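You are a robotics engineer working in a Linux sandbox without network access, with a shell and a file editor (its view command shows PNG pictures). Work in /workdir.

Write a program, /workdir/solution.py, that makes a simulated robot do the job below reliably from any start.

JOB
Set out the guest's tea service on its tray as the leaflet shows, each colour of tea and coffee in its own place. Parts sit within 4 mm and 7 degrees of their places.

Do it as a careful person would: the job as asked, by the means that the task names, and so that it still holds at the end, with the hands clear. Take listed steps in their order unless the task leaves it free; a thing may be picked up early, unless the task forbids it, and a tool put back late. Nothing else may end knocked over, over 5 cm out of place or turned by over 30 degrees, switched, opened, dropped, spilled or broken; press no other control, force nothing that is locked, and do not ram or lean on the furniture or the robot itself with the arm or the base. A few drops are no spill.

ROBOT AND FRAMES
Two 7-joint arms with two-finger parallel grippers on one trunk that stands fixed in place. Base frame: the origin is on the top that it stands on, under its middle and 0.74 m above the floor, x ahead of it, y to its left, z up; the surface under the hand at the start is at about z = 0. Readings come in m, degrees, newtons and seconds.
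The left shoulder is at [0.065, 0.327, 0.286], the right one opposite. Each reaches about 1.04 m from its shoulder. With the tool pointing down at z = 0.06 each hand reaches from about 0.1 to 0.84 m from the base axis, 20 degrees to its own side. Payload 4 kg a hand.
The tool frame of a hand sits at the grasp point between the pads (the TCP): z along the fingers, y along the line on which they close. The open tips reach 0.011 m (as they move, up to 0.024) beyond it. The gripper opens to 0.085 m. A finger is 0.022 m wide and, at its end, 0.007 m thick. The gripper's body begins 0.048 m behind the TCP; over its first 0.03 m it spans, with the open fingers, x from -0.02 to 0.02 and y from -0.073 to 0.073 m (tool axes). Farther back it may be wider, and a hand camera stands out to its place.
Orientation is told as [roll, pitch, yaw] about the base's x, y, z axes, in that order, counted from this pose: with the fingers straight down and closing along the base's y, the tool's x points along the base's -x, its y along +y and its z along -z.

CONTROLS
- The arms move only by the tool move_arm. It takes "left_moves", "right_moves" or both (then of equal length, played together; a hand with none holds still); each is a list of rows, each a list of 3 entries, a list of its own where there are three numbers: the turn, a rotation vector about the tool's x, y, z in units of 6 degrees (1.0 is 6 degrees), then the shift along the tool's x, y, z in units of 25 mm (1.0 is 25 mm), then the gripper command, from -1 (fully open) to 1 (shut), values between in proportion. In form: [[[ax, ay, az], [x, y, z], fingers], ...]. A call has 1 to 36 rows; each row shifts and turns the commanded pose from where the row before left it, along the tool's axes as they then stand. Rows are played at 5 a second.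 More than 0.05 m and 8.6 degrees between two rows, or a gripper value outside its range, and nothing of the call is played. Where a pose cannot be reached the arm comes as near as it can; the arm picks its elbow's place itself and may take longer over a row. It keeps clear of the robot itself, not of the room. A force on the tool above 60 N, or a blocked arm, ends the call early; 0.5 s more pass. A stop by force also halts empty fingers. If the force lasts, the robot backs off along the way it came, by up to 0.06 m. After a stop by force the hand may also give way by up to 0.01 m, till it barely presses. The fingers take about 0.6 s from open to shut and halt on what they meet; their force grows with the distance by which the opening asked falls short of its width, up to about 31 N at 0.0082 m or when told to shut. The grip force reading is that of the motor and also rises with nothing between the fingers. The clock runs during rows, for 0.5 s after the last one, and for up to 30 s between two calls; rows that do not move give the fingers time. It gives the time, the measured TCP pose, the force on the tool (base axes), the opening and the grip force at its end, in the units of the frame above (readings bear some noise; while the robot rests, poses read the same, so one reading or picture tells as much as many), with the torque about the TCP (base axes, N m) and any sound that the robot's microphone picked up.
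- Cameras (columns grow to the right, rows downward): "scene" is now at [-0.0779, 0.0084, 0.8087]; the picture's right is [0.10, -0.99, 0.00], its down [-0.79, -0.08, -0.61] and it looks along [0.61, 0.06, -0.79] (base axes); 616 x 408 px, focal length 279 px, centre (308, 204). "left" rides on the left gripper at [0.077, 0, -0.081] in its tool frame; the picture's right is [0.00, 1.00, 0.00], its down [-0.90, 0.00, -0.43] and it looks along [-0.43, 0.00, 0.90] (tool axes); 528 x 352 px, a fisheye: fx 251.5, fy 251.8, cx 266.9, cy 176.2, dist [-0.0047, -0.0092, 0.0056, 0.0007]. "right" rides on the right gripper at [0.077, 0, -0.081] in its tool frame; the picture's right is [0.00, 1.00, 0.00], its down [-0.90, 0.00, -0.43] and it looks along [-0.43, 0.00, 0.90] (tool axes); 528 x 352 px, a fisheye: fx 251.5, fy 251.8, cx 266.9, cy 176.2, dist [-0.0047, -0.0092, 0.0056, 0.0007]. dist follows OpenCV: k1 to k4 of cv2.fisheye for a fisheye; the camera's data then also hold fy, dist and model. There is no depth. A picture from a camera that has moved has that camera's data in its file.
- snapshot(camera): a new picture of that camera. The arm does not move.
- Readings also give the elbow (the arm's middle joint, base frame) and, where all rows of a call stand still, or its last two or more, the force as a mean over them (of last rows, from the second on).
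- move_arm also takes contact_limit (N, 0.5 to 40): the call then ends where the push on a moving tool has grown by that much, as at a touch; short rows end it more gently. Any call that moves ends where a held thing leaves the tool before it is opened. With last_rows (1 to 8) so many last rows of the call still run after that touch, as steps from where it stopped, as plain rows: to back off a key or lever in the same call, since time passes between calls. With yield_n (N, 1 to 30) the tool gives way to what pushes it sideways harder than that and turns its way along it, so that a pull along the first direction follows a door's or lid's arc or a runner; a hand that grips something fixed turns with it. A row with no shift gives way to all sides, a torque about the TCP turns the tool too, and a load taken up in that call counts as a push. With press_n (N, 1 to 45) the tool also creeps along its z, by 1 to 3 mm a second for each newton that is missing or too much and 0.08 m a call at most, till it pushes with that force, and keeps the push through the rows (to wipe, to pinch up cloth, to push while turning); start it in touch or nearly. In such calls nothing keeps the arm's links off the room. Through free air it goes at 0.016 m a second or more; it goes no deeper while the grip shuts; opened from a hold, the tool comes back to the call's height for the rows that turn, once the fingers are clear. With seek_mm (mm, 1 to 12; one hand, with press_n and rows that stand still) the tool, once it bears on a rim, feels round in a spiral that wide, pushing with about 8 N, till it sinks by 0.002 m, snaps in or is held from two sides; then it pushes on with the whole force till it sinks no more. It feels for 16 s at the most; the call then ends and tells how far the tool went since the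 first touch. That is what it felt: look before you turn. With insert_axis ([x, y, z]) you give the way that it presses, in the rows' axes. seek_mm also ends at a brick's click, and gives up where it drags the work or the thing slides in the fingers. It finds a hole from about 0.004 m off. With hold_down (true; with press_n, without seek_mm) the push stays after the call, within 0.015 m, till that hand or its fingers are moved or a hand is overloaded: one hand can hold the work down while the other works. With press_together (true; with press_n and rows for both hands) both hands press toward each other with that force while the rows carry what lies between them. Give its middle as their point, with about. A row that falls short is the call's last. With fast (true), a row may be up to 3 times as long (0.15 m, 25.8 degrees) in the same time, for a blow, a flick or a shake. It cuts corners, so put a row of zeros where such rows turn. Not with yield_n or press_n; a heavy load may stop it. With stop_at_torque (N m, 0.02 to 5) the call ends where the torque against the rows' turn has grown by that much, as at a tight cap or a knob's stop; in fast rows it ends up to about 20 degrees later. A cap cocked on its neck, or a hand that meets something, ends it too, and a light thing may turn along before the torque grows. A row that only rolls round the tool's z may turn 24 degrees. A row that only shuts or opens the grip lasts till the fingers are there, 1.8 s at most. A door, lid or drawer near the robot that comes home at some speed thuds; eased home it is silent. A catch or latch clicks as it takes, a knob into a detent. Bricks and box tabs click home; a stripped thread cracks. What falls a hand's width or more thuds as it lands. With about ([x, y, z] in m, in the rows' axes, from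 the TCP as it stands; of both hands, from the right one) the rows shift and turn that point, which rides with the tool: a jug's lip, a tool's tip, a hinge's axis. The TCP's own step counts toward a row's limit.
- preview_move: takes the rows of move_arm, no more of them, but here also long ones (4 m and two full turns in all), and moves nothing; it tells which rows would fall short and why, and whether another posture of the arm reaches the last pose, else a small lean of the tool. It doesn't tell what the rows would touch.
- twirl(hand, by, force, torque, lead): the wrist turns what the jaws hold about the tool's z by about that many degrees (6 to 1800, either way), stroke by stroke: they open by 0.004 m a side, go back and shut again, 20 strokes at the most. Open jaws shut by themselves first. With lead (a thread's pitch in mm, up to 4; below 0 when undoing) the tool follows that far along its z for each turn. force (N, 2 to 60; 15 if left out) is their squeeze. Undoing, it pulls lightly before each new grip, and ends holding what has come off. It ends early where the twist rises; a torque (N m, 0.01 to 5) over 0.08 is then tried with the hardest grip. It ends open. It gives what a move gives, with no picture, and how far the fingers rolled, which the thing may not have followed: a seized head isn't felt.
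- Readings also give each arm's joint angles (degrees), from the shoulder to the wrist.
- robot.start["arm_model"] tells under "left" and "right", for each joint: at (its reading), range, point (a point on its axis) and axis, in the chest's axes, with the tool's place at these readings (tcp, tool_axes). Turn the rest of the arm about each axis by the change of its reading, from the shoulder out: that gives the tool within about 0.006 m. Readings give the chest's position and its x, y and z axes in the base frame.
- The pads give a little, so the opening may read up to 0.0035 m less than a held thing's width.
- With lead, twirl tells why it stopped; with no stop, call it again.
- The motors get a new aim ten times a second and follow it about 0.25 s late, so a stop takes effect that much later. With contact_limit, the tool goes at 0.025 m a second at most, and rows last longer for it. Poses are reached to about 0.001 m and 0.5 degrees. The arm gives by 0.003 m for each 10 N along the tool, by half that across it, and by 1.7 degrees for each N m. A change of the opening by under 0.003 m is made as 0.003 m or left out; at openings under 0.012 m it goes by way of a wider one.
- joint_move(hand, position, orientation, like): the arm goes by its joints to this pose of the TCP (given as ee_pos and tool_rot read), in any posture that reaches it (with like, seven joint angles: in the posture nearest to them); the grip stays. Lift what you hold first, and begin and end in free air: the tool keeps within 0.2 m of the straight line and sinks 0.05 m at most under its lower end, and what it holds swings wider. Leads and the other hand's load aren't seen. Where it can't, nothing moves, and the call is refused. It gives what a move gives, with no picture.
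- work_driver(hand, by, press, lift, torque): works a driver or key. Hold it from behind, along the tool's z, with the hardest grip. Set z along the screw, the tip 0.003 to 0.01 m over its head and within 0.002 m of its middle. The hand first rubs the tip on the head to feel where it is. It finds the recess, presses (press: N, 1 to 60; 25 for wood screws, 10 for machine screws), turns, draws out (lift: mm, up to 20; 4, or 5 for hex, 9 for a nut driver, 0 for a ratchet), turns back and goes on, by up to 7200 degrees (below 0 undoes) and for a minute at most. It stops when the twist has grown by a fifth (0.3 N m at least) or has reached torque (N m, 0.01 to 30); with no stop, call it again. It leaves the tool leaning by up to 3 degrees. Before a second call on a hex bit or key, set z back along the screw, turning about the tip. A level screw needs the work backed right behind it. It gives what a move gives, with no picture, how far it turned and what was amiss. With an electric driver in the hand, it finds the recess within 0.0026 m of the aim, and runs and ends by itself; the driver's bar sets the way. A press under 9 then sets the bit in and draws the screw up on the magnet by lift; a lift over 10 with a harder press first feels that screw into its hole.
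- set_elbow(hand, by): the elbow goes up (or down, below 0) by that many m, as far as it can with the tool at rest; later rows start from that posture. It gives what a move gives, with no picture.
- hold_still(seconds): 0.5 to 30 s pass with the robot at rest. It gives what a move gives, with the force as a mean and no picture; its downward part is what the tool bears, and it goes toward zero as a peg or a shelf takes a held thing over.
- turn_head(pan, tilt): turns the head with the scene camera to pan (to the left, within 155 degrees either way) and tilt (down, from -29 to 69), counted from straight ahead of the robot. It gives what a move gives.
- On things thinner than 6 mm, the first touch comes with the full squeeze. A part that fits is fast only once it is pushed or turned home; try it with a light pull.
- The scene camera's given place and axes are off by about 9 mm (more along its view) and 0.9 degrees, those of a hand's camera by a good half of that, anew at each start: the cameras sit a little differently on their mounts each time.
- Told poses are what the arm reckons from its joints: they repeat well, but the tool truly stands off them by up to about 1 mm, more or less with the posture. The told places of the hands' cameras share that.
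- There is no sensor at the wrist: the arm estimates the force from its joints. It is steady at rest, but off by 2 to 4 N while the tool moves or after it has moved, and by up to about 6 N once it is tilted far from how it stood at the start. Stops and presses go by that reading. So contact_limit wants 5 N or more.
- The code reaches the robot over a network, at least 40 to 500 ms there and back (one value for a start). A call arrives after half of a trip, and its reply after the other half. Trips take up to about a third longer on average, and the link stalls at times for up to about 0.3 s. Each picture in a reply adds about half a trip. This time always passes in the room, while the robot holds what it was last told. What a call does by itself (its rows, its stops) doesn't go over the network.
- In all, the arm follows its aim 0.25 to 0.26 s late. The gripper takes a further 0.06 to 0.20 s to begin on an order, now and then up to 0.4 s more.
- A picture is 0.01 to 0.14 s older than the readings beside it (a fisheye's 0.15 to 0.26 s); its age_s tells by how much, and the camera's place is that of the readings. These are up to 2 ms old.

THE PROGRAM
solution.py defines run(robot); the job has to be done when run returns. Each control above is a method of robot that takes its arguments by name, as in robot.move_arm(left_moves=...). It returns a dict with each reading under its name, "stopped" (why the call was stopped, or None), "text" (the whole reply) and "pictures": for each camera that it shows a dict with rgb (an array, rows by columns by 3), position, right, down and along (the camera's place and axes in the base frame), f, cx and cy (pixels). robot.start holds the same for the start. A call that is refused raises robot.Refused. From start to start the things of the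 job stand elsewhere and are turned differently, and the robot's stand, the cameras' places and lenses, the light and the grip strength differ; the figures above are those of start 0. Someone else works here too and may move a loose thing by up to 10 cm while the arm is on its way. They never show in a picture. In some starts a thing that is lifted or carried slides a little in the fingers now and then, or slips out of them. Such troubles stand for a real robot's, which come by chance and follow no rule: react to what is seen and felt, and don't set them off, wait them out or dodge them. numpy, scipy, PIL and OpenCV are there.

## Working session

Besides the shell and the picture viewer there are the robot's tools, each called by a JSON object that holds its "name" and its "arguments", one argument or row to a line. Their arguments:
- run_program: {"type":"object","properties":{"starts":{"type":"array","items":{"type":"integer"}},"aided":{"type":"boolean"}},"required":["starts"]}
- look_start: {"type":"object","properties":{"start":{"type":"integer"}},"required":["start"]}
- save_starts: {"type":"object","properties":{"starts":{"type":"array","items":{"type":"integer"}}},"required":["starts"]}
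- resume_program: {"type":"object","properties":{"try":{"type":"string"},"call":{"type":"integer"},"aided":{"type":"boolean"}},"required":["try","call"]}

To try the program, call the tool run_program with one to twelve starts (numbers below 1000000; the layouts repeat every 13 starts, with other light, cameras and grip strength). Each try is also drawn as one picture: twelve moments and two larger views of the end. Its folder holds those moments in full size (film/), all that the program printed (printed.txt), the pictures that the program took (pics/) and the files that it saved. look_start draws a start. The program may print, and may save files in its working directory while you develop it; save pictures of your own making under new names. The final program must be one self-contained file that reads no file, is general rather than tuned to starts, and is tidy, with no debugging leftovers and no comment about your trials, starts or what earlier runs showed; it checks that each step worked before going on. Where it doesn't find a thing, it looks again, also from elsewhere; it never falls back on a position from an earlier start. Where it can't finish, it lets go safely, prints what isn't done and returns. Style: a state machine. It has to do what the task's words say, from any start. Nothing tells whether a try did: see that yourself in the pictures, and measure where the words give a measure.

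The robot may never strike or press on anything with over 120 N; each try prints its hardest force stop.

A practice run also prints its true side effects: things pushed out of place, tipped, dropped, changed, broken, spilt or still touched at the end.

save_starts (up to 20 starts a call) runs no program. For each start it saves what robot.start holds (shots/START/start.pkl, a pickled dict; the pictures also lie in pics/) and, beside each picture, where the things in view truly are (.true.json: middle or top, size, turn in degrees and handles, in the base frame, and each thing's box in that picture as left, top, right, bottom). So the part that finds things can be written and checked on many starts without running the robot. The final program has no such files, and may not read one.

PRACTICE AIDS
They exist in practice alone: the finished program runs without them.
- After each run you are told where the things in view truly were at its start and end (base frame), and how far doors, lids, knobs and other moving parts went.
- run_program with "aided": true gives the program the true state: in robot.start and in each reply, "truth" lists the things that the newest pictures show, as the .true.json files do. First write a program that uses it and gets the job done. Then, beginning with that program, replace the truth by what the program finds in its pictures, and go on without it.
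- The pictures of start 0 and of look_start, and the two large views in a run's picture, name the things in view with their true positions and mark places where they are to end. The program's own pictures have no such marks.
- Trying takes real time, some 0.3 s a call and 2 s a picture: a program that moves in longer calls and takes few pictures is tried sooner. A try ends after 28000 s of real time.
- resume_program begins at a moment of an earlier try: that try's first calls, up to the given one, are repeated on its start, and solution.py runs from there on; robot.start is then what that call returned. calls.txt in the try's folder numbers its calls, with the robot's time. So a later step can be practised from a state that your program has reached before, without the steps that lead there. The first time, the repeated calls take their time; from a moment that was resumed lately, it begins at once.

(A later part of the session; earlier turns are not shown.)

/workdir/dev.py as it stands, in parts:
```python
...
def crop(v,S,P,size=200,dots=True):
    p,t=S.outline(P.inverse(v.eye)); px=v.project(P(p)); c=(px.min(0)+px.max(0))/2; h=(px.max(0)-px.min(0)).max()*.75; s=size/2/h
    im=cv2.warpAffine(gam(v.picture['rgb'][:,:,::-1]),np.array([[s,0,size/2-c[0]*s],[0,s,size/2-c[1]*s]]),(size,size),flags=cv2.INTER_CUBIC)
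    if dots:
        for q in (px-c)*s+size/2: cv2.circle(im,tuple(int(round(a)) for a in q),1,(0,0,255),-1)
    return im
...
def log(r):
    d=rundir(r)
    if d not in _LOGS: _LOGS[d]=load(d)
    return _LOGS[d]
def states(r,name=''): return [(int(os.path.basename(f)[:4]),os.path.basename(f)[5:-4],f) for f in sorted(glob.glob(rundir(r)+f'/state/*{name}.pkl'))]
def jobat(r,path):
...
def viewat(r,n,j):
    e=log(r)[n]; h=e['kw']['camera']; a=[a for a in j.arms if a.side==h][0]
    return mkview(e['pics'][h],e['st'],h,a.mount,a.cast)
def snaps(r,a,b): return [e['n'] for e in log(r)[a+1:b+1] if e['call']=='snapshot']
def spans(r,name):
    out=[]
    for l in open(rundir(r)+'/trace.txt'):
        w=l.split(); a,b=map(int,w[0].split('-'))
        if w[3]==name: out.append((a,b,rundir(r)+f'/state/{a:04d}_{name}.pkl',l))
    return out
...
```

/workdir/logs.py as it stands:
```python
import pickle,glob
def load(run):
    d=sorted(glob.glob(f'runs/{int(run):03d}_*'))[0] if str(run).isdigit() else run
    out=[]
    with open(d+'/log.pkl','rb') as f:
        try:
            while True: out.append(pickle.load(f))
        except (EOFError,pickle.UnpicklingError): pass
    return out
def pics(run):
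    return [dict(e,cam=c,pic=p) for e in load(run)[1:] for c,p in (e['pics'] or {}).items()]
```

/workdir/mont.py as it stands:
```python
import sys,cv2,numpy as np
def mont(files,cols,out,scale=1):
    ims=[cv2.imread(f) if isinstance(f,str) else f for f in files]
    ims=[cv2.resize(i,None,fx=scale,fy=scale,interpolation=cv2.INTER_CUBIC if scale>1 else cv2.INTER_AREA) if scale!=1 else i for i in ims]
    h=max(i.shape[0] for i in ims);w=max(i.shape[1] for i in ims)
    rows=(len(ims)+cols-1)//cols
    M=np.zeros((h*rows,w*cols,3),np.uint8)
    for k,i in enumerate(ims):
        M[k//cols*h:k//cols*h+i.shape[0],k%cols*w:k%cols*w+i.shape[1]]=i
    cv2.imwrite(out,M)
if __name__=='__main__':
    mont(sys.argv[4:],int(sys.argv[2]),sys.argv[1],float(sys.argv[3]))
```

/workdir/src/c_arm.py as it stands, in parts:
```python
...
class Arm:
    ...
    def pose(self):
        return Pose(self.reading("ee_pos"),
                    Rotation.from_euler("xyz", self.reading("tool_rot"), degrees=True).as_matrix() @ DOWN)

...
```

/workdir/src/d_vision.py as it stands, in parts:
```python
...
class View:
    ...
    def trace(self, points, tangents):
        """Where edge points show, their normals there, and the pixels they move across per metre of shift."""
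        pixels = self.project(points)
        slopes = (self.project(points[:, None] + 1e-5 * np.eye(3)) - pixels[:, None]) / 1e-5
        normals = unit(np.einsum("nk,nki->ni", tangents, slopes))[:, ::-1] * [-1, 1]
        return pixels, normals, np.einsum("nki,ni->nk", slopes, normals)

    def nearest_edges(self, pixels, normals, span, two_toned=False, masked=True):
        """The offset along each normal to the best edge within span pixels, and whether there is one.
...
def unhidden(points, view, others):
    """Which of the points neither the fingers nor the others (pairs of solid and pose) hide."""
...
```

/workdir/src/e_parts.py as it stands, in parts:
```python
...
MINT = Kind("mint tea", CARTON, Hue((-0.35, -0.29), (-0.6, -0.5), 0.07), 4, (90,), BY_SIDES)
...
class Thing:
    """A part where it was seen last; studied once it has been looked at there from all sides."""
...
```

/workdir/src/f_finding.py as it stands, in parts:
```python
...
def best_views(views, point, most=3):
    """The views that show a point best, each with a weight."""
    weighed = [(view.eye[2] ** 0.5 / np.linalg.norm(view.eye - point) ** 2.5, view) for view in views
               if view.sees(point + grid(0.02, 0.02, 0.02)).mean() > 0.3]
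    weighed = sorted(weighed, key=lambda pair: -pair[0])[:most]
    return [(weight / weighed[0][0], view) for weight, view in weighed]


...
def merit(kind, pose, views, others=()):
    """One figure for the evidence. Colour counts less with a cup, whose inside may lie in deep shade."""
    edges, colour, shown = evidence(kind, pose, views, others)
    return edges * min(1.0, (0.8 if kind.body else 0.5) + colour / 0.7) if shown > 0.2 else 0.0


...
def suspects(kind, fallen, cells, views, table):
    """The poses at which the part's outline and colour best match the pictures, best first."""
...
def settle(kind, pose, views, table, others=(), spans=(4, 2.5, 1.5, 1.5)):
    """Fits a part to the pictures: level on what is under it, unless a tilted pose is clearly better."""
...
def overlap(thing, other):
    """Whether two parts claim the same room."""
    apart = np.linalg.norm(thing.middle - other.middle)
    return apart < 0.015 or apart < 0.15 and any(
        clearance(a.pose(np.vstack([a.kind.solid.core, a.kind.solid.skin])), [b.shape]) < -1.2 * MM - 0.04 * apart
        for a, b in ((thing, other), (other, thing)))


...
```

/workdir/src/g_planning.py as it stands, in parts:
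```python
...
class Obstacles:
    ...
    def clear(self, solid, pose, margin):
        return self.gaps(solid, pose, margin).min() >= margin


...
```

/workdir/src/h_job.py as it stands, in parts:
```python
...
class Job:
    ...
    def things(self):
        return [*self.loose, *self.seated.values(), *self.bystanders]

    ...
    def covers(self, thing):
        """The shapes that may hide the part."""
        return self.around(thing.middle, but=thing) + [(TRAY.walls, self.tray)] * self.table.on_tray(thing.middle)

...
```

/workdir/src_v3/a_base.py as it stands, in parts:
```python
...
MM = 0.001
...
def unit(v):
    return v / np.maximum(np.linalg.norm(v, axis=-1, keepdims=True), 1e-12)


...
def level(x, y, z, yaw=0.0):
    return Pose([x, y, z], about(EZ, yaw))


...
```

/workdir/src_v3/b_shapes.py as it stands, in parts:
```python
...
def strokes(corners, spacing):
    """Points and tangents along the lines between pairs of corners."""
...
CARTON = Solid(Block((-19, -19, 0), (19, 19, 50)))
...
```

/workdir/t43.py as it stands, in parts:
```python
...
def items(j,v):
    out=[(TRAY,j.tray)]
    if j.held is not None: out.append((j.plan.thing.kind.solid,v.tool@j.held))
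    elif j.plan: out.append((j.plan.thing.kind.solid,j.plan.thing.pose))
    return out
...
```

```bash
cd /workdir && sed -n 1,290p src/h_job.py
```

```text
# --------------------------------------------------------------------------- the job

LOOKOUTS = [(0.53, 0.25, 0), (0.53, -0.1, 0), (0.53, 0.55, 0), (0.53, -0.45, 0)]
SURVEY_SPOTS = [(-0.03, 0.28), (0.11, 0.34), (0.12, 0.0), (0.11, -0.37), (0.13, -0.5), (0.0, -0.27), (-0.17, -0.35)]
SURVEY_SIDES = (180, 130, 230, 100, 260, 180)
NUDGES = [(0, 0), (0.8, 0), (-0.7, 0), (0.3, 0.6), (0.3, -0.6), (1.6, 0), (-1.5, 0), (1.2, 0.7), (1.2, -0.7),
          (-0.8, 0.7), (-0.8, -0.7), (2.6, 0), (-2.6, 0)]
HEADROOM = 10 * MM
EASY = 8.0


class State(Enum):
    FIND_TRAY = auto()
    SURVEY = auto()
    SEARCH = auto()
    STUDY = auto()
    CHOOSE = auto()
    DETOUR = auto()
    APPROACH = auto()
    GRASP = auto()
    CARRY = auto()
    AIM = auto()
    FOLLOW_TRAY = auto()
    SEAT = auto()
    SQUARE_UP = auto()
    RELEASE = auto()
    VERIFY = auto()
    RECOVER = auto()
    INSPECT = auto()
    FINISH = auto()
    DONE = auto()


class Job:
    """The state machine: each state is the method of its name, and returns the state that follows."""

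    def __init__(self, robot):
        self.rig = Rig(robot)
        self.arms = [Arm(self.rig, side) for side in ("right", "left")]
        self.arm = None             # the arm in use; the other one is parked
        self.tray = self.table = None
        self.loose = []             # the parts that are not yet in place
        self.seated = {}            # the places that are filled, each with its part
        self.bystanders = []        # things that are no part of the job
        self.last_seen = []         # spots from which a part has gone
        self.subject = None         # the part that needs a closer look or a detour
        self.plan = None
        self.held = None            # the pose of the held part in the tool's frame
        self.target = None          # the tool's pose that seats it
        self.misses = 0             # how often it has not gone in
        self.tries = Counter()

    def run(self):
        state = State.FIND_TRAY
        while state is not State.DONE:
            try:
                state = getattr(self, state.name.lower())()
            except Exception as trouble:
                print(f"{state.name.lower()}: {trouble}")
                state = State.RECOVER if self.may_try("recover", 30) else State.FINISH

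    # ---- what is known

    def may_try(self, what, most):
        self.tries[what] += 1
        return self.tries[what] <= most

    def things(self):
        return [*self.loose, *self.seated.values(), *self.bystanders]

    def shapes(self, but=None):
        return [thing.shape for thing in self.things() if thing is not but]

    def around(self, point, but=None):
        """The shapes that may hide something at the point."""
        return [(solid, pose) for solid, pose in self.shapes(but) + self.table.holders
                if np.linalg.norm(pose(solid.middle) - point) < solid.reach + 0.11]

    def covers(self, thing):
        """The shapes that may hide the part."""
        return self.around(thing.middle, but=thing) + [(TRAY.walls, self.tray)] * self.table.on_tray(thing.middle)

    def obstacles(self, but=None):
        return Obstacles(self.table.shapes + self.shapes(but), self.table.clutter)

    def open_places(self):
        return [place for place in LEAFLET_STEPS if place not in self.seated]

    def goals(self, place):
        return [place.on(self.tray) @ turned for turned in place.kind.turns]

    def spots(self, thing):
        return free_spots(thing, self.table, self.shapes(but=thing))

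    def missing(self):
        kinds = Counter(place.kind for place in self.open_places()) - Counter(thing.kind for thing in self.loose)
        return list(kinds.elements())

    def lose(self, thing, where=None):
        self.loose.remove(thing)
        self.last_seen.append(thing.middle if where is None else where)

    def gone(self, thing, views):
        """Whether the views show that the part is no longer where it was."""
        others = self.covers(thing)
        if evidence(thing.kind, thing.pose, views, others)[2] < 0.6:
            return False
        fit = align(thing.kind.solid, thing.pose, views, (3, 3, 3, 0, 0, 0), (6, 3, 1.5), others)
        return merit(thing.kind, fit.pose, views, others) < 0.25

    def measure(self, thing, views, favour=0.06):
        """The part as the views show it near where it was, or None; in doubt, a part at its place sits in it."""
        if self.table.on_tray(thing.middle):
            self.refit_tray(thing.middle, views, self.shapes())
        others, place = self.covers(thing), self.open_places()[0]
        seen = settle(thing.kind, thing.pose, views, self.table, others, (8, 4, 2.5, 1.5, 1.5))
        if thing.kind is place.kind and np.linalg.norm((thing.pose.p - place.on(self.tray).p)[:2]) < 0.015:
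            seen = max([seen, *seated(place, self.tray, views, others, favour)], key=lambda fit: fit.merit)
        return seen if seen.merit > 0.32 else None

    def find(self, views, near=None):
        """Adds the missing parts that the views show; the next one may already sit in its place."""
        unmet = [kind for kind in BYSTANDERS if all(thing.kind is not kind for thing in self.bystanders)]
        for thing in detect(self.missing() + unmet, views, self.table, self.things(), near):
            (self.bystanders if thing.kind in BYSTANDERS else self.loose).append(thing)
            if thing.kind.thin and not thing.fallen and clearance(thing.pose.p[None], self.table.holders) > 0.01:
                self.table.holders.append((HOLDER, thing.pose))
        place = self.open_places()[0]
        if self.tries[place] and place.kind in self.missing():
            self.loose += seated(place, self.tray, views, self.around(place.on(self.tray).p) + [(TRAY.walls, self.tray)])

    def refit_tray(self, point, views, others):
        """Fits the tray to the views around a point; tells whether they show it there."""
        others = [(solid, pose) for solid, pose in others if np.linalg.norm(pose.p - self.tray.p) < 0.3]
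        fit = align(TRAY, self.tray, views, (3, 3, 0, 0, 0, 0.1), (5, 3, 1.5, 1.5), others, pivot=point, focus=point)
        if fit.support > 0.3:
            self.move_tray(fit.pose)
        return fit.support > 0.3

    def move_tray(self, pose):
        """Notes a new pose of the tray, and of everything that goes with it."""
        shift, self.tray = pose @ self.tray.inverse, pose
        if self.table:
            for thing in self.things():
                if self.table.on_tray(thing.middle):
                    thing.pose = shift @ thing.pose
            if self.plan and self.plan.place:
                self.plan.goal = shift @ self.plan.goal
            self.table.tray = pose

    # ---- moving the empty hand

    def use(self, arm):
        if self.arm not in (None, arm):
            self.travel(self.arm.home)
        self.arm = arm

    def travel(self, goal):
        """Rises until the swing to above goal is clear, swings there and comes down."""
        arm = self.arm
        obstacles = self.obstacles() if self.table else Obstacles([], None)
        for height in (0.2, 0.25, 0.3, 0.35, 0.4):
            if arm.pose.p[2] < height - 0.01:
                arm.go(arm.raised(arm.aimed, height), pace=0.04, rest=0)
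            over = arm.raised(goal, height)
            sweep = arm.sweep(over)
            if sweep and all(obstacles.clear(hand(85), pose, 0.035) for pose in sweep):
                arm.swing(over)
                if arm.off(goal) > 4 * MM:
                    arm.go(goal, pace=0.04, rest=2)
                return
        raise Trouble(f"there is no free way for the {arm.side} hand")

    def look_at(self, target, distance, sides):
        """Pictures of the target from each of the sides that the arm in use can reach."""
        views = []
        for side in sides:
            pose = viewpoint(self.arm, target, distance, side)
            if pose is not None and all(view.tool.apart(pose, [CAMERA]) > 0.015 for view in views):
                self.travel(pose)
                views.append(self.arm.look())
        return views

    def arm_for(self, point):
        return self.arms[int(point[1] > -0.02)]

    # ---- states: looking

    def find_tray(self):
        """Parks the arms, then looks for the tray from high up, from one lookout after the other."""
        for arm in self.arms:
            arm.go(arm.raised(arm.aimed, 0.36))
            arm.swing(arm.home)
        for spread, lookout in itertools.product((20, 180), np.array(LOOKOUTS)):
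            self.use(self.arm_for(lookout))
            for view in self.look_at(lookout, 0.44, (180,)):
                score, pose = seek_tray([view], level(*lookout), (0.16, 0.32), spread)
                fit = align(TRAY, pose, [view], (20, 20, 0, 0, 0, 5))
                if score > 0.42 and fit.support > 0.5:
                    self.tray = fit.pose
                    return State.SURVEY
        print("The tray was not found.")
        return State.FINISH

    def survey_with(self, arm, side):
        """Pictures of the tray, and pictures of the arm's half of the table."""
        self.use(arm)
        outward = (self.tray.p - arm.chain.shoulder) * [1, 1, 0]
        middle = self.tray.p - unit(outward) * np.clip(np.linalg.norm(outward) - 0.62, 0, 0.12)
        of_tray, around = self.look_at(middle + EZ * 0.01, 0.28, (90, 180, 270)), []
        for spot in SURVEY_SPOTS:
            if self.arm_for(self.tray([*spot, 0])) is arm:
                around += self.look_at(self.tray([*spot, 0]), 0.32, (side,))
        if self.arm_for(self.tray.p + EY * 0.1) is arm:
            around += self.look_at(self.tray([-0.1, 0, 0.1]), 0.3, (180,))
        return of_tray, around

    def calibrate_camera(self, arm, of_tray, around):
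        """Finds how the arm's camera truly sits, and its colour cast; the first camera also fixes the tray's pose."""
        known = any(other.calibrated for other in self.arms)
        tray = self.tray if known else seek_tray(of_tray, self.tray, (0.05, 0.05), 6)[1]
        mount, fit = calibrate(of_tray + around, arm.mount, tray, known)
        if fit.support > 0.7:
            arm.mount, arm.cast, arm.calibrated = mount, colour_cast(of_tray, fit.pose), True
            self.move_tray(fit.pose)
            for view in of_tray + around:
                view.cast = arm.cast

    def survey(self):
        """Looks over the whole table, each time from another side, and finds the parts that are not yet in place."""
        if not self.may_try("survey", len(SURVEY_SIDES)):
            return State.FINISH
        arms = sorted(self.arms, key=lambda arm: arm is self.arm_for(self.tray.p + EY * 0.1))
        pictures = [(arm, *self.survey_with(arm, SURVEY_SIDES[self.tries["survey"] - 1])) for arm in arms]
        views = []
        for arm, of_tray, around in reversed(pictures):
            if of_tray and not arm.calibrated:
                self.calibrate_camera(arm, of_tray, around)
            views += (of_tray + around) * arm.calibrated
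        if len(views) < 5:
            raise Trouble("the hand cameras do not show the tray")
        first = self.table is None
        if first:
            self.table = Table(self.tray, views)
        earlier, self.loose, self.last_seen = self.loose, [], []
        self.find(views)
        for thing in earlier:
            if (thing.kind in self.missing() and not any(overlap(thing, other) for other in self.things())
                    and not self.gone(thing, views)):
                self.loose.append(thing)
        self.table.map_clutter(views, self.things())
        return State.SURVEY if first and self.missing() else State.CHOOSE

    def search(self):
        """Looks again where something has gone from its spot."""
        spot = self.last_seen.pop() * [1, 1, 0]
        self.use(self.arm_for(spot))
        views = self.look_at(spot, 0.28, (110, 250, 180))
        for thing in list(self.loose):
            if np.linalg.norm((thing.middle - spot)[:2]) < 0.13 and self.gone(thing, views):
                self.loose.remove(thing)
        self.find(views, near=spot)
        return State.CHOOSE

    def study(self):
        """Measures an awkward part, and what stands around it, from all sides."""
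        thing = self.subject
        self.use(self.arm_for(thing.middle))
        views = self.look_at(thing.middle, 0.22, (60, 120, 180, 240, 300))
        if thing.kind.body:
            thing.pose = with_handle(thing.pose, views)
        for other in self.loose + self.bystanders:
            if other is not thing and clearance(thing.middle[None], [other.shape], 0.08) < 0.08:
                other.pose = (self.measure(other, views) or other).pose
        seen = self.measure(thing, views)
        if seen is None:
            self.lose(thing)
        else:
            thing.pose = right_way_up(seen, views) if seen.fallen and seen.kind.solid is CARTON else seen.pose
            thing.studied = True
        return State.CHOOSE

    def inspect(self):
        """Looks over the finished tray; what has left its place is sought and set in again."""
        self.use(self.arm_for(self.tray.p))
        views = self.look_at(self.tray.p, 0.28, (110, 250, 180))
        for place, thing in list(self.seated.items()):
            if place.kind not in DIVIDERS and self.gone(thing, views):
```

```bash
cd /workdir && sed -n 291,560p src/h_job.py
```

```text
                del self.seated[place]
                self.last_seen.append(thing.middle)
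        return State.CHOOSE if self.open_places() and self.may_try("inspect", 2) else State.FINISH

    # ---- states: planning

    def cheapest(self, choices, limit=np.inf):
        """The best plan among the choices: each a part, its goals, their place and an extra cost."""
        best = None
        for thing, goals, place, extra in choices:
            arms = {arm: extra + 0.5 * (arm is not self.arm) for arm in self.arms if arm.calibrated}
            if goals:
                best = plan_move(thing, goals, place, arms, self.obstacles(but=thing), best.cost if best else limit) or best
        return best

    def choose(self):
        """Plans the leaflet's next step."""
        if not self.open_places():
            return State.INSPECT
        place = self.open_places()[0]
        for thing in self.loose:
            if place.holds(thing, self.tray):
                self.loose.remove(thing)
                self.seated[place] = thing
                return State.CHOOSE
        if self.last_seen:
            return State.SEARCH
        things = [thing for thing in self.loose if thing.kind is place.kind]
        if not things:
            return State.SURVEY
        if not self.may_try(place, 20):
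            return State.FINISH
        things = [thing for thing in self.loose if self.table.on_tray(thing.middle) and (
            thing.kind is place.kind or np.linalg.norm(thing.middle - place.on(self.tray).p) < 0.07)] or things
        self.plan = self.cheapest([(thing, self.goals(place), place, 0) for thing in things
                                   if thing.kind is place.kind and thing.upright], EASY)
        if self.plan:
            return State.APPROACH
        self.subject = min(things, key=lambda thing: (thing.kind is place.kind, self.tries[thing, "no way"], thing.pose.tilt))
        return State.DETOUR if self.subject.studied else State.STUDY

    def detour(self):
        """Plans for an awkward part: a harder move to its place, standing it on a free spot, or laying it anew."""
        thing, place = self.subject, self.open_places()[0]
        spots, again = self.spots(thing), 20 * self.tries[thing.kind, "set aside"]
        choices = [(thing, standing_on(spots, thing.kind), None, 0 if thing.fallen else 3 * thing.upright + again)]
        if thing.fallen:
            choices.append((thing, lying_on(spots, thing.kind), None, 7 + again))
        elif thing.kind is place.kind:
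            choices.append((thing, self.goals(place), place, 0 if thing.upright else 8))
        self.plan = self.cheapest(choices)
        if self.plan is None:
            thing.studied = False
            if self.may_try((thing, "no way"), 2):
                return State.CHOOSE
            print(f"No way was found to move the {thing.kind.name}.")
            return State.FINISH
        return State.APPROACH

    # ---- states: moving one part

    def approach(self):
        """Hovers over the part and measures it from two sides."""
        plan, arm, thing = self.plan, self.plan.arm, self.plan.thing
        self.use(arm)
        if arm.asked < FULL_OPEN:
            arm.open_to(FULL_OPEN)
        hovers = hover_route(arm, thing.pose @ plan.grip, self.obstacles())
        self.travel(hovers[0])
        views = [arm.look()]
        arm.go(hovers[1], rest=2)
        views.append(arm.look())
        for other in list(self.loose):
            if other is not thing and np.linalg.norm(other.middle - thing.middle) < 0.17 and self.gone(other, views):
                self.lose(other)
        seen = self.measure(thing, views)
        if seen is None:
            self.lose(thing)
        if self.last_seen:
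            return State.CHOOSE
        moved = np.linalg.norm(seen.middle - thing.middle) > 7 * MM or angle_between(seen.pose.R[:, 2], thing.pose.R[:, 2]) > 8
        thing.pose = seen.pose
        if moved or not stances_at(arm, [thing.pose], plan.grip, plan.hold, self.obstacles(but=thing), PICK_GAPS):
            return State.CHOOSE
        tool, height, arm.asked = thing.pose @ plan.grip, hovers[2].p[2], plan.taking * MM
        arm.go(arm.raised(way_out(tool, height), height), rest=0)
        arm.go(way_out(tool, tool.p[2] + 0.04), pace=0.02)
        return State.GRASP

    def grasp(self):
        """Comes down around the part, makes sure that it is still there, and closes the jaws."""
        plan, arm, thing = self.plan, self.arm, self.plan.thing
        hold, tool = plan.hold, thing.pose @ plan.grip
        if arm.feel(tool.p + EZ * 3 * MM * hold.feel, 4 * MM) < 2 * MM and not self.gone(thing, [arm.look()]):
            if hold.feel:
                thing.pose = thing.pose.shifted(EZ * (arm.feel(tool.p - EZ * 4 * MM, 0.8 * MM, TOUCH - 1) - 3 * MM))
                tool = thing.pose @ plan.grip
                arm.go(tool)
            if arm.close_on(hold.width * MM, hold.squeeze * MM):
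                self.held = tool.shifted(tool.R @ (tool.inverse(arm.pose.p) * [1, 0, 1])).inverse @ thing.pose
                self.misses = 0
                return State.CARRY
            arm.open_to(plan.taking * MM)
        arm.go(way_out(arm.aimed, tool.p[2] + LIFT))
        self.lose(thing)
        return State.CHOOSE

    def carry(self):
        """Lifts the part a little, rights it if it leans, and brings it over its goal on a low way."""
        plan, arm, solid = self.plan, self.arm, self.plan.thing.kind.solid
        loads, obstacles = [(hand(round(arm.opening / MM)), Pose()), (solid, self.held)], self.obstacles(but=plan.thing)
        lifted = arm.aimed.shifted(EZ * 0.012)
        guided = plan.thing.kind.thin or self.table.on_tray(lifted.p)
        arm.go(lifted if guided else roomiest(lifted, obstacles, loads), pace=0.006, rest=0)
        part = arm.aimed @ self.held
        righted = arm.aimed.turned(unit(np.cross(part.R[:, 2], EZ)) * np.radians(part.tilt), part(solid.middle))
        if 5 < part.tilt < 35 and all(obstacles.clear(load, righted @ held, 2 * MM) for load, held in loads):
            arm.go(righted, rest=0)
        over = plan.goal.shifted(EZ * (plan.entry + HEADROOM)) @ self.held.inverse
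        arm.go(*carrying_route(arm, over, obstacles, loads), pace=0.015, rest=2)
        if abs(arm.joints[2]) > 15 and not links_clear(arm, arm.joints, obstacles):
            arm.lift_elbow()
        return State.AIM

    def aim(self):
        """Finds the tool's pose that puts the held part at its goal, from a picture of both."""
        plan, arm, thing = self.plan, self.arm, self.plan.thing
        if not arm.holding:
            raise Trouble(f"the {thing.kind.name} has slipped out")
        view = arm.look()
        before, self.held = self.held, in_hand(thing, self.held, view, keen=self.misses == 1)
        slid = self.held.apart(before, thing.kind.solid.skin) > 5 * MM
        awkward = reach_cost(arm, plan.goal @ self.held.inverse, self.obstacles(but=thing))[0] == np.inf
        if (slid or awkward) and self.may_try((thing, "slid"), 5):
            return self.replan(plan.place)
        others = self.shapes(but=thing) + [(thing.kind.solid, arm.pose @ self.held)]
        if plan.place and not self.refit_tray(plan.goal.p, [view], others) and self.may_try((plan.place, "tray"), 1):
            return State.FOLLOW_TRAY
        across, (along_pads, across_pads) = unit(arm.aimed.R[:, 1] * [1, 1, 0]), NUDGES[self.misses]
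        self.target = plan.goal.shifted((np.cross(across, EZ) * along_pads + across * across_pads) * MM) @ self.held.inverse
        return State.SEAT

    def replan(self, place):
        """Plans anew for the part in the hand: to its place if the grip still allows that, else to a free spot."""
        plan, thing = self.plan, self.plan.thing
        obstacles, spots = self.obstacles(but=thing), self.spots(thing)
        if place:
            choices = [(self.goals(place), place)]
        else:
            choices = [([plan.goal], None)]
        choices.append(([thing.pose] if thing.kind.thin else standing_on(spots, thing.kind), None))
        choices.append(([thing.pose] + (lying_on(spots, thing.kind) if thing.kind.lying else []), None))
        for goals, place in choices:
            changed = plan_put(plan, self.held, goals, place, obstacles)
            if changed:
                self.plan = changed
                return State.CARRY
        raise Trouble(f"there is nowhere to put the {thing.kind.name}")

    def follow_tray(self):
        """Looks for the tray from higher up, since it does not show where it stood."""
        arm, thing = self.arm, self.plan.thing
        arm.go(arm.raised(arm.aimed, arm.pose.p[2] + 0.12), rest=2)
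        view = arm.look()
        fit = align(TRAY, seek_tray([view], self.tray, (0.11, 0.11), 30)[1], [view], (8, 8, 0, 0, 0, 3),
                    others=[(thing.kind.solid, arm.pose @ self.held)])
        if fit.support > 0.35 and fit.pose.apart(self.tray, TRAY.skin) > 4 * MM:
            self.move_tray(fit.pose)
        return self.replan(self.plan.place)

    def seat(self):
        """Lowers the part until it touches, and checks by the height that it has gone in."""
        plan, arm, target = self.plan, self.arm, self.target
        over = target.shifted(EZ * (plan.entry + HEADROOM))
        beyond = 0 if plan.drop > MM else 4 * MM
        arm.go(over, pace=0.01)
        arm.feel(target.p - EZ * beyond, 1.2 * MM)
        short = arm.pose.p[2] - max(target.p[2], min((plan.goal @ plan.grip).p[2], target.p[2] + 2.5 * MM))
        if 2.5 * MM < short < plan.leeway:
            arm.feel(arm.aimed.p - EZ * (short + beyond), 1.2 * MM, 2 * TOUCH)
        if short < plan.leeway or not arm.holding:
            return State.RELEASE
        arm.go(over, pace=0.008, rest=2)
        self.misses += 1
        if self.misses == len(NUDGES):
            raise Trouble(f"the {plan.thing.kind.name} does not go in")
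        return State.SQUARE_UP if plan.place and plan.place.kind in DIVIDERS else State.AIM

    def square_up(self):
        """Presses a divider level on the tray's deck: caught by one end, it may have swung in the jaws."""
        arm = self.arm
        high = arm.aimed.shifted(EZ * 0.02)
        flat = self.target.shifted(self.tray.R @ [0, -BOX[1], REAR_DECK - self.plan.place.at[2]] * MM)
        arm.go(high, flat.at_height(high.p[2]), flat.shifted(EZ * 0.025), pace=0.015)
        lower = arm.feel(flat.p - EZ * 5 * MM, 1.2 * MM, 2 * TOUCH) - 5 * MM
        if abs(lower) > 2.5 * MM:
            self.held = arm.aimed.inverse @ (arm.aimed @ self.held).shifted(-EZ * lower)
        return State.CARRY

    def release(self):
        """Lets go and backs off."""
        plan, arm = self.plan, self.arm
        arm.open_to(plan.leaving * MM, rest=3)
        self.held = None
        self.tries[plan.thing.kind, "set aside"] = 0 if plan.place else self.tries[plan.thing.kind, "set aside"] + 1
        plan.thing.pose, plan.thing.studied = plan.goal.shifted(-EZ * plan.drop), False
        tool = arm.aimed
        arm.go(way_out(tool, tool.p[2] + 0.02), pace=0.008, rest=0)
        arm.go(way_out(tool, tool.p[2] + 0.055), rest=0)
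        arm.open_to(FULL_OPEN, rest=3)
        return State.VERIFY

    def verify(self):
        """Checks in a picture that the part has come to stand where it should."""
        plan, thing = self.plan, self.plan.thing
        seen = self.measure(thing, [self.arm.look()], favour=0.2)
        if seen and (plan.place is None or plan.place.holds(seen, self.tray)):
            thing.pose = seen.pose
            return State.CHOOSE
        self.subject = thing
        return State.STUDY

    # ---- states: when something has gone wrong, and the end

    def let_go(self):
        """Sets down what the hand still holds right where it is, and backs off."""
        arm = self.arm
        while arm.holding and arm.pose.p[2] > 0 and arm.feel(arm.aimed.p - EZ * 0.05, 2 * MM) < 2 * MM:
            pass
        self.lose(self.plan.thing, (arm.pose @ self.held).p)
        self.held = None
        arm.open_to(self.plan.taking * MM, rest=3)
        arm.go(arm.raised(arm.aimed, arm.pose.p[2] + LIFT), pace=0.015)

    def recover(self):
        """Puts back what is still in the hand; what has slipped out is sought where the hand stood."""
        if self.table is None:
            return State.FIND_TRAY if self.may_try("start", 3) else State.FINISH
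        if self.held is None:
            return State.CHOOSE
        if self.arm.holding and self.may_try((self.plan.thing, "put back"), 2):
            self.plan, self.misses = replace(self.plan, goal=self.plan.thing.pose, place=None), 0
            return self.replan(None)
        self.let_go()
        return State.CHOOSE

    def finish(self):
        """Frees and parks the hands, and tells what is not done."""
        for place in self.open_places():
            print(f"Not done: the {place.kind.name} is not in its place.")
        try:
            if self.held is not None:
                self.let_go()
            if self.arm is not None:
                self.travel(self.arm.home)
        except Trouble as trouble:
            print(f"finish: {trouble}")
        return State.DONE


def run(robot):
    Job(robot).run()
```

```bash
cd /workdir && cat dev.py && cat t43.py && cat replay.py && cat t2.py && cat e5.py e5a.py && cat dev.sh build.sh && ls runs | tail -30
```

```text
import pickle,sys,glob,os,json,time
exec(''.join(open(f).read() for f in sorted(glob.glob('src/*.py'))))
from logs import pics,load
from mont import mont
from geo import gam,hit
np.set_printoptions(precision=4,suppress=True,linewidth=200)
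def toolpose(s,h): return Pose(s[h+'_ee_pos'],Rotation.from_euler('xyz',s[h+'_tool_rot'],degrees=True).as_matrix()@DOWN)
exec(open('devser.py').read())
from types import SimpleNamespace as NS
def mkview(pic,st,h,mount=None,cast=np.zeros(2)):
    v=View(pic,NS(pose=toolpose(st,h),opening=st[h+'_opening'],cast=cast,mount=mount or _NOM,calibrated=mount is not None)); v.picture=pic; v.hand=h; return v
def mk(e,M=None):
    v=mkview(e['pic'],e['st'],e['cam'],M and Pose(*M[e['cam']])); v.tag=e['tag']; v.n=e['n']; return v
SURV=['runs/013_start1']+sorted(glob.glob('runs/014_*'))
def survey(d):
    "views, tray, truth of a survey run"
    P=[p for p in pics(d) if p['call']=='snapshot']
    T={}
    for e in load(d)[1:]:
        for t in e['st'].get('truth') or []: T[(t['name'],tuple(t['centre']))]=t
    c=d+'/cal2.pkl'
    if not os.path.exists(c):
        t=[t for t in T.values() if t['name']=='tea tray'][0]; M={}; TR={}
        for h in('right','left'):
            V=[mk(p) for p in P if p['cam']==h]; m,f=calibrate(V,_NOM,level(*t["centre"][:2],0,t["yaw"]-90),False); M[h]=(m.p,m.R); TR[h]=(f.pose.p,f.pose.R)
            print(d,h,round(f.support,2),((f.pose.p[:2]-t['centre'][:2])/MM).round(1),round(f.pose.yaw,2),m.p/MM)
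        pickle.dump((M,TR),open(c,'wb'))
    M,TR=pickle.load(open(c,'rb'))
    V=[mk(p,M) for p in P]; tray=Pose(*TR['left'])
    for h in M:
        c=colour_cast([v for v in V if v.hand==h and v.tag=='cal'],tray)
        for v in V:
            if v.hand==h: v.cast=c
    return V,tray,list(T.values())
def draw(v,items,scale=2,g=.7):
    I=cv2.resize(gam(v.picture['rgb'][:,:,::-1],g),None,fx=scale,fy=scale,interpolation=cv2.INTER_CUBIC)
    for S,P,*name in items:
        p,_=visible_outline(S,P,v)
        for q in (v.project(P(S.middle))[None] if 0 else v.project(p)): cv2.circle(I,tuple(((q+.5)*scale-.5).round().astype(int).tolist()),1,(0,0,255),-1)
        if name and len(p): cv2.putText(I,name[0],tuple((v.project(p).max(0)*scale).astype(int).tolist()),0,.4,(0,0,0))
    return I
def crop(v,S,P,size=200,dots=True):
    p,t=S.outline(P.inverse(v.eye)); px=v.project(P(p)); c=(px.min(0)+px.max(0))/2; h=(px.max(0)-px.min(0)).max()*.75; s=size/2/h
    im=cv2.warpAffine(gam(v.picture['rgb'][:,:,::-1]),np.array([[s,0,size/2-c[0]*s],[0,s,size/2-c[1]*s]]),(size,size),flags=cv2.INTER_CUBIC)
    if dots:
        for q in (px-c)*s+size/2: cv2.circle(im,tuple(int(round(a)) for a in q),1,(0,0,255),-1)
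    return im
def rundir(r): return sorted(glob.glob(f'runs/{int(r):03d}_*'))[0] if str(r).isdigit() else ('runs/'+r if not r.startswith('runs/') else r)
_LOGS={}
def log(r):
    d=rundir(r)
    if d not in _LOGS: _LOGS[d]=load(d)
    return _LOGS[d]
def states(r,name=''): return [(int(os.path.basename(f)[:4]),os.path.basename(f)[5:-4],f) for f in sorted(glob.glob(rundir(r)+f'/state/*{name}.pkl'))]
def jobat(r,path):
    L=log(r); n=int(os.path.basename(path)[:4])
    class Rb: start=dict(L[0]['start'])
    if 'arm_model' not in Rb.start: Rb.start['arm_model']=load(16)[0]['start']['arm_model']
    j=_restore(Job(Rb),path)
    if j.table and not j.bystanders and int(rundir(r)[5:8])<20: j.bystanders=[Thing(k,j.tray@P) for k,P in zip(BYSTANDERS,(level(-.016,-.547,0),level(.162,-.501,0,95),level(.162,-.595,0)))]
    if n: j.rig.readings.update(L[n]['st'])
    if int(rundir(r)[5:8])<18 and j.table:
        for a in j.arms: a.mount=Pose(*recal(r,j.tray)[a.side])
    return j
def viewat(r,n,j):
    e=log(r)[n]; h=e['kw']['camera']; a=[a for a in j.arms if a.side==h][0]
    return mkview(e['pics'][h],e['st'],h,a.mount,a.cast)
def snaps(r,a,b): return [e['n'] for e in log(r)[a+1:b+1] if e['call']=='snapshot']
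def spans(r,name):
    out=[]
    for l in open(rundir(r)+'/trace.txt'):
        w=l.split(); a,b=map(int,w[0].split('-'))
        if w[3]==name: out.append((a,b,rundir(r)+f'/state/{a:04d}_{name}.pkl',l))
    return out
def recal(r,tray):
    c=rundir(r)+'/cal2.pkl'
    if not os.path.exists(c):
        a,b,_,_=spans(r,'survey')[0]; M={}
        for h in('left','right'):
            V=[mkview(log(r)[n]['pics'][h],log(r)[n]['st'],h) for n in snaps(r,a,b) if log(r)[n]['kw']['camera']==h]
            m,f=calibrate(V,_NOM,tray,False); M[h]=(m.p,m.R); print('recal',r,h,f.support,f.pose.p-tray.p)
        pickle.dump(M,open(c,'wb'))
    return pickle.load(open(c,'rb'))
def show(r,ns,items=lambda j,v:[],st=None,cols=3,scale=1.25,out='v/a.png'):
    ims=[]; S=states(r)
    for n in ns:
        f=st or [s for s in S if s[0]<n][-1][2]; j=jobat(r,f); v=viewat(r,n,j); I=draw(v,items(j,v),scale); cv2.putText(I,str(n),(5,20),0,.7,(0,0,255),2); ims.append(I)
    while len(ims)%cols: ims.append(ims[0]*0)
    cv2.imwrite(out,np.vstack([np.hstack(ims[i:i+cols]) for i in range(0,len(ims),cols)]))
def planinfo(r,f):
    j=jobat(r,f); p=j.plan; th=p.thing; T=th.pose@p.grip; G=p.goal@p.grip
    d=lambda P:f'{P.p.round(3)} z{P.R[:,2].round(2)} x{P.R[:,0].round(2)}'
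    print(os.path.basename(f),p.arm.side,'cost',round(p.cost,1),'open',p.taking,p.leaving,'place',bool(p.place),'\n  part',d(th.pose),'\n  goal',d(p.goal),'\n  tool',d(T),'\n  toolgoal',d(G),'\n  grip',(p.grip.p/MM).round(),p.grip.R[:,2].round(2),p.grip.R[:,1].round(2))
from dev import *
r=sys.argv[1]
def items(j,v):
    out=[(TRAY,j.tray)]
    if j.held is not None: out.append((j.plan.thing.kind.solid,v.tool@j.held))
    elif j.plan: out.append((j.plan.thing.kind.solid,j.plan.thing.pose))
    return out
show(r,[int(a) for a in sys.argv[2:]],items,cols=2,scale=1.5)
# replay.py RUN [nstates] : runs the current source on a run's logged replies (as long as the calls match)
from dev import *
import faulthandler,resource
class End(BaseException): pass
class Rb:
    class Refused(Exception): pass
    def __init__(s,r,n=0): s.L=log(r); s.start=s.L[0]['start']; s.n=n
    def __getattr__(s,name):
        def f(**kw):
            s.n+=1
            if s.n>=len(s.L) or s.L[s.n]['call']!=name: print('diverged at',s.n,name); raise End
            e=s.L[s.n]; return dict(e['st'],pictures=e['pics'],text=e['text'],stopped=e['stopped'])
        return f
def replay(r,k=2):
    rb=Rb(r); j=Job(rb); st=State.FIND_TRAY
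    try:
        for _ in range(k):
            t=time.process_time(); nx=getattr(j,st.name.lower())(); print(st.name,'->',nx.name,'cpu',round(time.process_time()-t,1),'MB',resource.getrusage(0).ru_maxrss//1024,flush=True); st=nx
    except End: pass
    return j
if __name__=='__main__':
    faulthandler.dump_traceback_later(100,repeat=True)
    j=replay(sys.argv[1],int(sys.argv[2]) if len(sys.argv)>2 else 2); print([k.name for k in j.missing()])
from dev import *
from multiprocessing import Pool
ALL=[LOWER,UPPER,BREAKFAST,MINT,CAMOMILE,BERRY,MILK,MILK,TEAL,TEAL,GOLD,GOLD,WELCOME,WATER,WATER,PLATE,PLATE,COFFEE_CUP,COFFEE_CUP]
def job(d):
    cv2.setNumThreads(1)
    V,tray,T=survey(d); t0=time.time(); o=''
    tb=Table(tray,[v for v in V if v.tag!='cal']); t1=time.time()
    F=detect(ALL,V,tb,[]); w=list(ALL)
    for f in F: w.remove(f.kind)
    tb.map_clutter(V,F)
    o+=f"{d[-7:]} {t1-t0:.1f}+{time.time()-t1:.1f}s missing {[k.name for k in w]} mats {[(m.pieces[0].half[:2]*2).round(3).tolist() for m,p in tb.mats]}\n"
    R=[]
    for f in F:
        t=min(T,key=lambda t:np.linalg.norm(f.middle-t['centre'])); e=np.linalg.norm(f.middle-t['centre'])/MM
        R.append((f.kind.name,f.merit))
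        if f.pose.tilt>0 or 3.5<e<20 or(e>=20 and f.kind not in(MILK,TEAL)) or (f.kind.fold and abs(wrap(f.pose.yaw-t['yaw'],360/f.kind.fold))>4): o+=f"    {f.kind.name} {f.middle.round(3)} tilt {f.pose.tilt:.0f} yaw {f.pose.yaw:.0f} m {f.merit:.2f}"+(f" | err {e:.1f} tilt {t['tilt']} yaw {t['yaw']}\n" if e<20 else "\n")
    false=[(g.kind.name,g.merit) for g in [] if not any(overlap(g,f) for f in F)]
    M=np.full(tb.size+(3,),40,np.uint8); M[tb.top]=(150,190,210); M[tb.under(tb.mats,0)]=(200,150,100); M[tb.under([(TRAY,tray)],0)]=(40,60,100); M[tb.behind_leaflet]=230; M[tb.index(tb.clutter)]=(0,0,255)
    M[tb.under([f.shape for f in F],0)]=(0,160,0)
    pickle.dump([(ALL.index(f.kind),f.pose.p,f.pose.R) for f in F],open(d+'/found.pkl','wb'))
    return o,R,false,M[::-1,::-1].copy()
if __name__=='__main__':
    with Pool(2) as p: res=p.map(job,[SURV[int(i)] for i in sys.argv[1:]] or SURV,1)
    print(''.join(r[0] for r in res))
    for n in dict.fromkeys(k.name for k in ALL):
        a=np.array([x[1] for r in res for x in r[1] if x[0]==n]); b=sorted([x[1] for r in res for x in r[2] if x[0]==n])[-3:]
        if len(a): print(n.ljust(14),np.percentile(a,[0,10,50]).round(2),'false',np.array(b).round(2).tolist())
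    mont([r[3] for r in res],3,'v/a.png')

# ---- dev: practise recovery: let go of some parts in mid-carry, or lay them on their side
_carry,_verify,_choose=Job.carry,Job.verify,Job.choose
_D={}
def _mode(job,place):
    if 'rng' not in _D:
        _D['rng']=g=np.random.default_rng(int(abs(job.rig.robot.start['left_ee_pos'][0])*1e4)+SEED)
        _D['todo']={LEAFLET_STEPS[i]:str(g.choice(['drop','lay'],p=[1-PLAY,PLAY])) for i in [g.choice(grp) for grp in GROUPS]}
        print('practice:',[(LEAFLET_STEPS.index(p),p.kind.name,m) for p,m in _D['todo'].items()])
    return _D['todo'].get(place)
def choose(self):
    r=_choose(self)
    if r is State.APPROACH and self.plan.place and _mode(self,self.plan.place)=='lay':
        place,th=self.plan.place,self.plan.thing; k=th.kind; pl=None
        if k.lying:
            y=_D['rng'].uniform(0,360)
            for dy in (0,90,180,270):
                pl=pl or self.cheapest([(th,resting(k,self.spots(th),[about(EZ,y+dy)@about(EY,k.lying[0])@about(EZ,roll) for roll in (0,90,180,270)]),None,0)])
        if pl: self.plan=pl; _D['laid']=(pl.thing,place)
        else: _D['todo'][place]='drop'
    return r
def verify(self):
    if _D.get('laid') and _D['laid'][0] is self.plan.thing and self.plan.place is None:
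        th,place=_D.pop('laid'); _D['todo'].pop(place); print(REC.n,'laid',th.kind.name,th.middle.round(3),'axis',th.pose.R[:,2].round(2)); self.lose(th); return State.CHOOSE
    return _verify(self)
def carry(self):
    plan,arm=self.plan,self.arm
    if plan.place and _mode(self,plan.place)=='drop':
        _D['todo'].pop(plan.place); solid=plan.thing.kind.solid
        loads,obstacles=[(hand(round(arm.opening/MM)),Pose()),(solid,self.held)],self.obstacles(but=plan.thing)
        arm.go(arm.aimed.shifted(EZ*0.012),pace=0.006,rest=0)
        poses,last,joints=[],arm.aimed,arm.joints
        for goal in carrying_route(arm,plan.goal.shifted(EZ*(plan.entry+HEADROOM))@self.held.inverse,obstacles,loads):
            part,joints=arm.line(last,goal,joints,0.015); poses+=part; last=goal
        k=int(_D['rng'].uniform(.3,.95)*len(poses))
        if k>3: arm.play(poses[:k-2])
        arm.asked=min(arm.opening+0.012,FULL_OPEN); arm.play(poses[max(k-2,0):k+2])
        print(REC.n,'dropped',plan.thing.kind.name,(arm.pose@self.held).p.round(3)); raise Trouble('let go for practice')
    return _carry(self)
Job.carry,Job.verify,Job.choose=carry,verify,choose
SEED,PLAY,GROUPS=0,.5,[[2,3,4,5],[6,7],[8,9,10,11],[12,13],[15,16],[17,18]]
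#!/bin/bash
cd /workdir; ./build.sh devser.py "$@" devwrap.py && python -c "import solution" && echo built
#!/bin/bash
cat src/*.py "$@" > solution.py
022_start33
023_start39
023_start40
023_start41
023_start44
023_start45
023_start47
023_start48
023_start49
023_start50
023_start51
024_start52
024_start53
024_start54
024_start56
024_start57
024_start58
024_start59
024_start60
024_start61
024_start62
024_start63
025_start52
025_start53
025_start54
025_start56
025_start57
025_start58
025_start60
025_start63
```

```bash
cd /workdir && cat > t47.py <<'E'
from dev import *
r=sys.argv[1]
a,b,f,_=spans(r,'survey')[0]
S=states(r); j=jobat(r,[s for s in S if s[0]>=b][0][2])
V=[viewat(r,n,j) for n in snaps(r,0,b)]
T={}
for e in log(r)[1:b+1]:
    for t in e['st'].get('truth') or []: T[t['name']]=t
ims=[]
for th in j.loose:
    if th.kind.solid is CARTON:
        t=min(T.values(),key=lambda t:np.linalg.norm(th.middle-t['centre']))
        print(th.kind.name,th.middle,round(th.pose.tilt),round(th.merit,2),t['name'],t['centre'],t['yaw'],t['tilt'])
        P=level(*t['centre'][:2],t['centre'][2]-.025,t['yaw'])
        bv=best_views(V,th.middle)
        print('  true merit',merit(th.kind,P,V),'settled',settle(th.kind,P,V,j.table).merit,[round(w,2) for w,v in bv])
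        row=[crop(v,CARTON,th.pose) for w,v in bv]+[crop(v,CARTON,P) for w,v in bv]
        ims.append(np.hstack(row))
cv2.imwrite('v/a.png',np.vstack(ims))
E
python3 t47.py 025_start52
```

```text
camomile tea [0.5482 0.2919 0.034 ] 0 0.85 camomile tea carton [0.548, 0.291, 0.034] 90.0 0
  true merit 0.779356713575732 settled 0.8442117312780054 [np.float64(1.0), np.float64(0.73), np.float64(0.69)]
berry tea [0.5477 0.4352 0.034 ] 0 0.76 berry tea carton [0.548, 0.435, 0.034] 90.0 0
  true merit 0.7461968693497425 settled 0.7838184718819222 [np.float64(1.0), np.float64(0.79), np.float64(0.4)]
breakfast tea [0.5479 0.3631 0.034 ] 0 0.73 breakfast tea carton [0.548, 0.363, 0.034] 90.0 0
  true merit 0.687007309719054 settled 0.732710598315991 [np.float64(1.0), np.float64(0.69), np.float64(0.48)]
mint tea [0.4605 0.4661 0.0293] 92 0.63 mint tea carton [0.464, 0.461, 0.034] -153.0 0
  true merit 0.6695630415180088 settled 0.7150817816798659 [np.float64(1.0), np.float64(0.68)]Traceback (most recent call last):
  File "/workdir/t47.py", line 19, in <module>
    cv2.imwrite('v/a.png',np.vstack(ims))
                          ~~~~~~~~~^^^^^
    return _nx.concatenate(arrs, 0, dtype=dtype, casting=casting)
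           ~~~~~~~~~~~~~~~^^^^^^^^^^^^^^^^^^^^^^^^^^^^^^^^^^^^^^^
ValueError: all the input array dimensions except for the concatenation axis must match exactly, but along dimension 1, the array at index 0 has size 1200 and the array at index 3 has size 800
```

View /workdir/v/a.png

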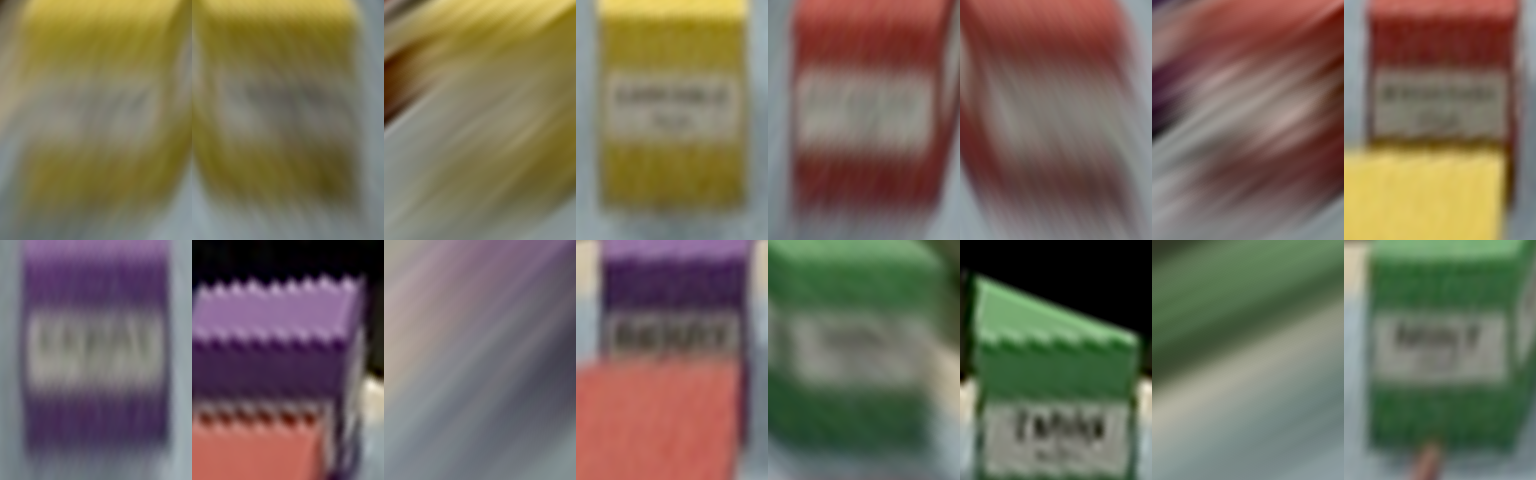

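```bash
cd /workdir && cat > t47.py <<'E'
from dev import *
r=sys.argv[1]
a,b,f,_=spans(r,'survey')[0]
S=states(r); j=jobat(r,[s for s in S if s[0]>=b][0][2])
V=[viewat(r,n,j) for n in snaps(r,0,b)][1:]
tb=j.table
free = ndimage.binary_dilation(tb.top, iterations=2) & ~tb.behind_leaflet
cells=tb.cells[free.ravel()]
ims=[]
for P in suspects(MINT,False,cells,V,tb)[:5]:
    th=settle(MINT,P,V,tb)
    print(P.p,round(P.yaw),round(merit(MINT,P,V),2),'->',th.middle,round(th.pose.tilt),round(th.pose.yaw),round(th.merit,2))
th=[t for t in j.loose if t.kind is MINT][0]
P=level(.464,.461,.009,-153)
for w,v in best_views(V,th.middle): ims+= [crop(v,CARTON,th.pose,300),crop(v,CARTON,P,300)]
for t in j.things():
    if np.linalg.norm(t.middle-th.middle)<.1: print(t.kind.name,t.middle,t.merit,overlap(t,Thing(MINT,P)))
cv2.imwrite('v/a.png',np.hstack(ims))
E
python3 t47.py 025_start52
```

```text
[0.47   0.4569 0.009 ] 29 0.36 -> [0.4682 0.4565 0.034 ] 0 34 0.51
[0.47   0.4359 0.009 ] 80 0.09 -> [0.4671 0.4382 0.034 ] 0 79 0.11
[0.5    0.4539 0.009 ] 58 0.03 -> [0.4981 0.4531 0.0341] 8 57 0.07
berry tea [0.5477 0.4352 0.034 ] 0.7566067265082096 False
mint tea [0.4605 0.4661 0.0293] 0.6325825347779225 True
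```

View /workdir/v/a.png

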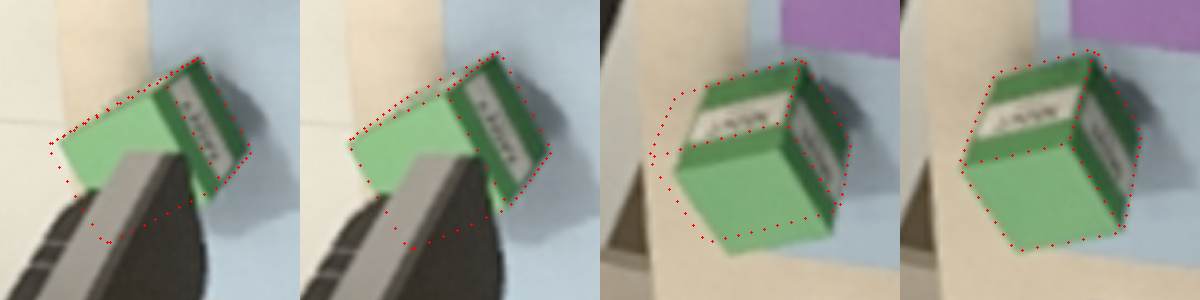

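```bash
cd /workdir && cat > t48.py <<'E'
from dev import *
out={k:[] for k in ('low','high','side','top')}
for r in ('024_start57','024_start58','024_start59','024_start61','024_start62'):
    for a,b,f,l in spans(r,'approach'):
        j=jobat(r,f); th=j.plan.thing
        if th.kind.solid is not CARTON: continue
        V=[viewat(r,n,j) for n in snaps(r,a,b)]
        P=settle(th.kind,th.pose,V,j.table,j.covers(th)).pose
        for v in V:
            for t in th.kind.turns:
                F=P@t
                if unit(v.eye-F([.019,0,.025]))@F.R[:,0]<.3: continue
                for name,(p,q),ax in (('low',((19,-12,18),(19,12,18)),F.R[:,2]),('high',((19,-12,37),(19,12,37)),F.R[:,2]),('top',((19,-12,50),(19,12,50)),F.R[:,2]),('side',((19,16,22),(19,16,33)),F.R[:,1])):
                    pts,tg=strokes([(p,q)],.003); pts=F(pts); tg=tg@F.R.T; s=unhidden(pts,v,j.covers(th))
                    if s.sum()<3: continue
                    px,nm,sl=v.trace(pts[s],tg[s]); o,fd=v.nearest_edges(px,nm,3)
                    if fd.sum()>2: out[name].append(np.median(o[fd]/(sl[fd]@ax))/MM)
    _LOGS=None; import dev; dev._LOGS.clear()
for k,v in out.items(): print(k,len(v),np.percentile(v,[10,25,50,75,90]))
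E
python3 t48.py
```

```text
low 33 [-0.9721 -0.5245 -0.1758  0.0902  0.3191]
high 33 [-1.8004 -1.5548 -1.367  -1.0598 -0.9229]
side 31 [0.5147 0.6699 0.8397 1.1374 1.3335]
top 33 [-0.6052 -0.5255 -0.1507  0.0436  0.0993]
```

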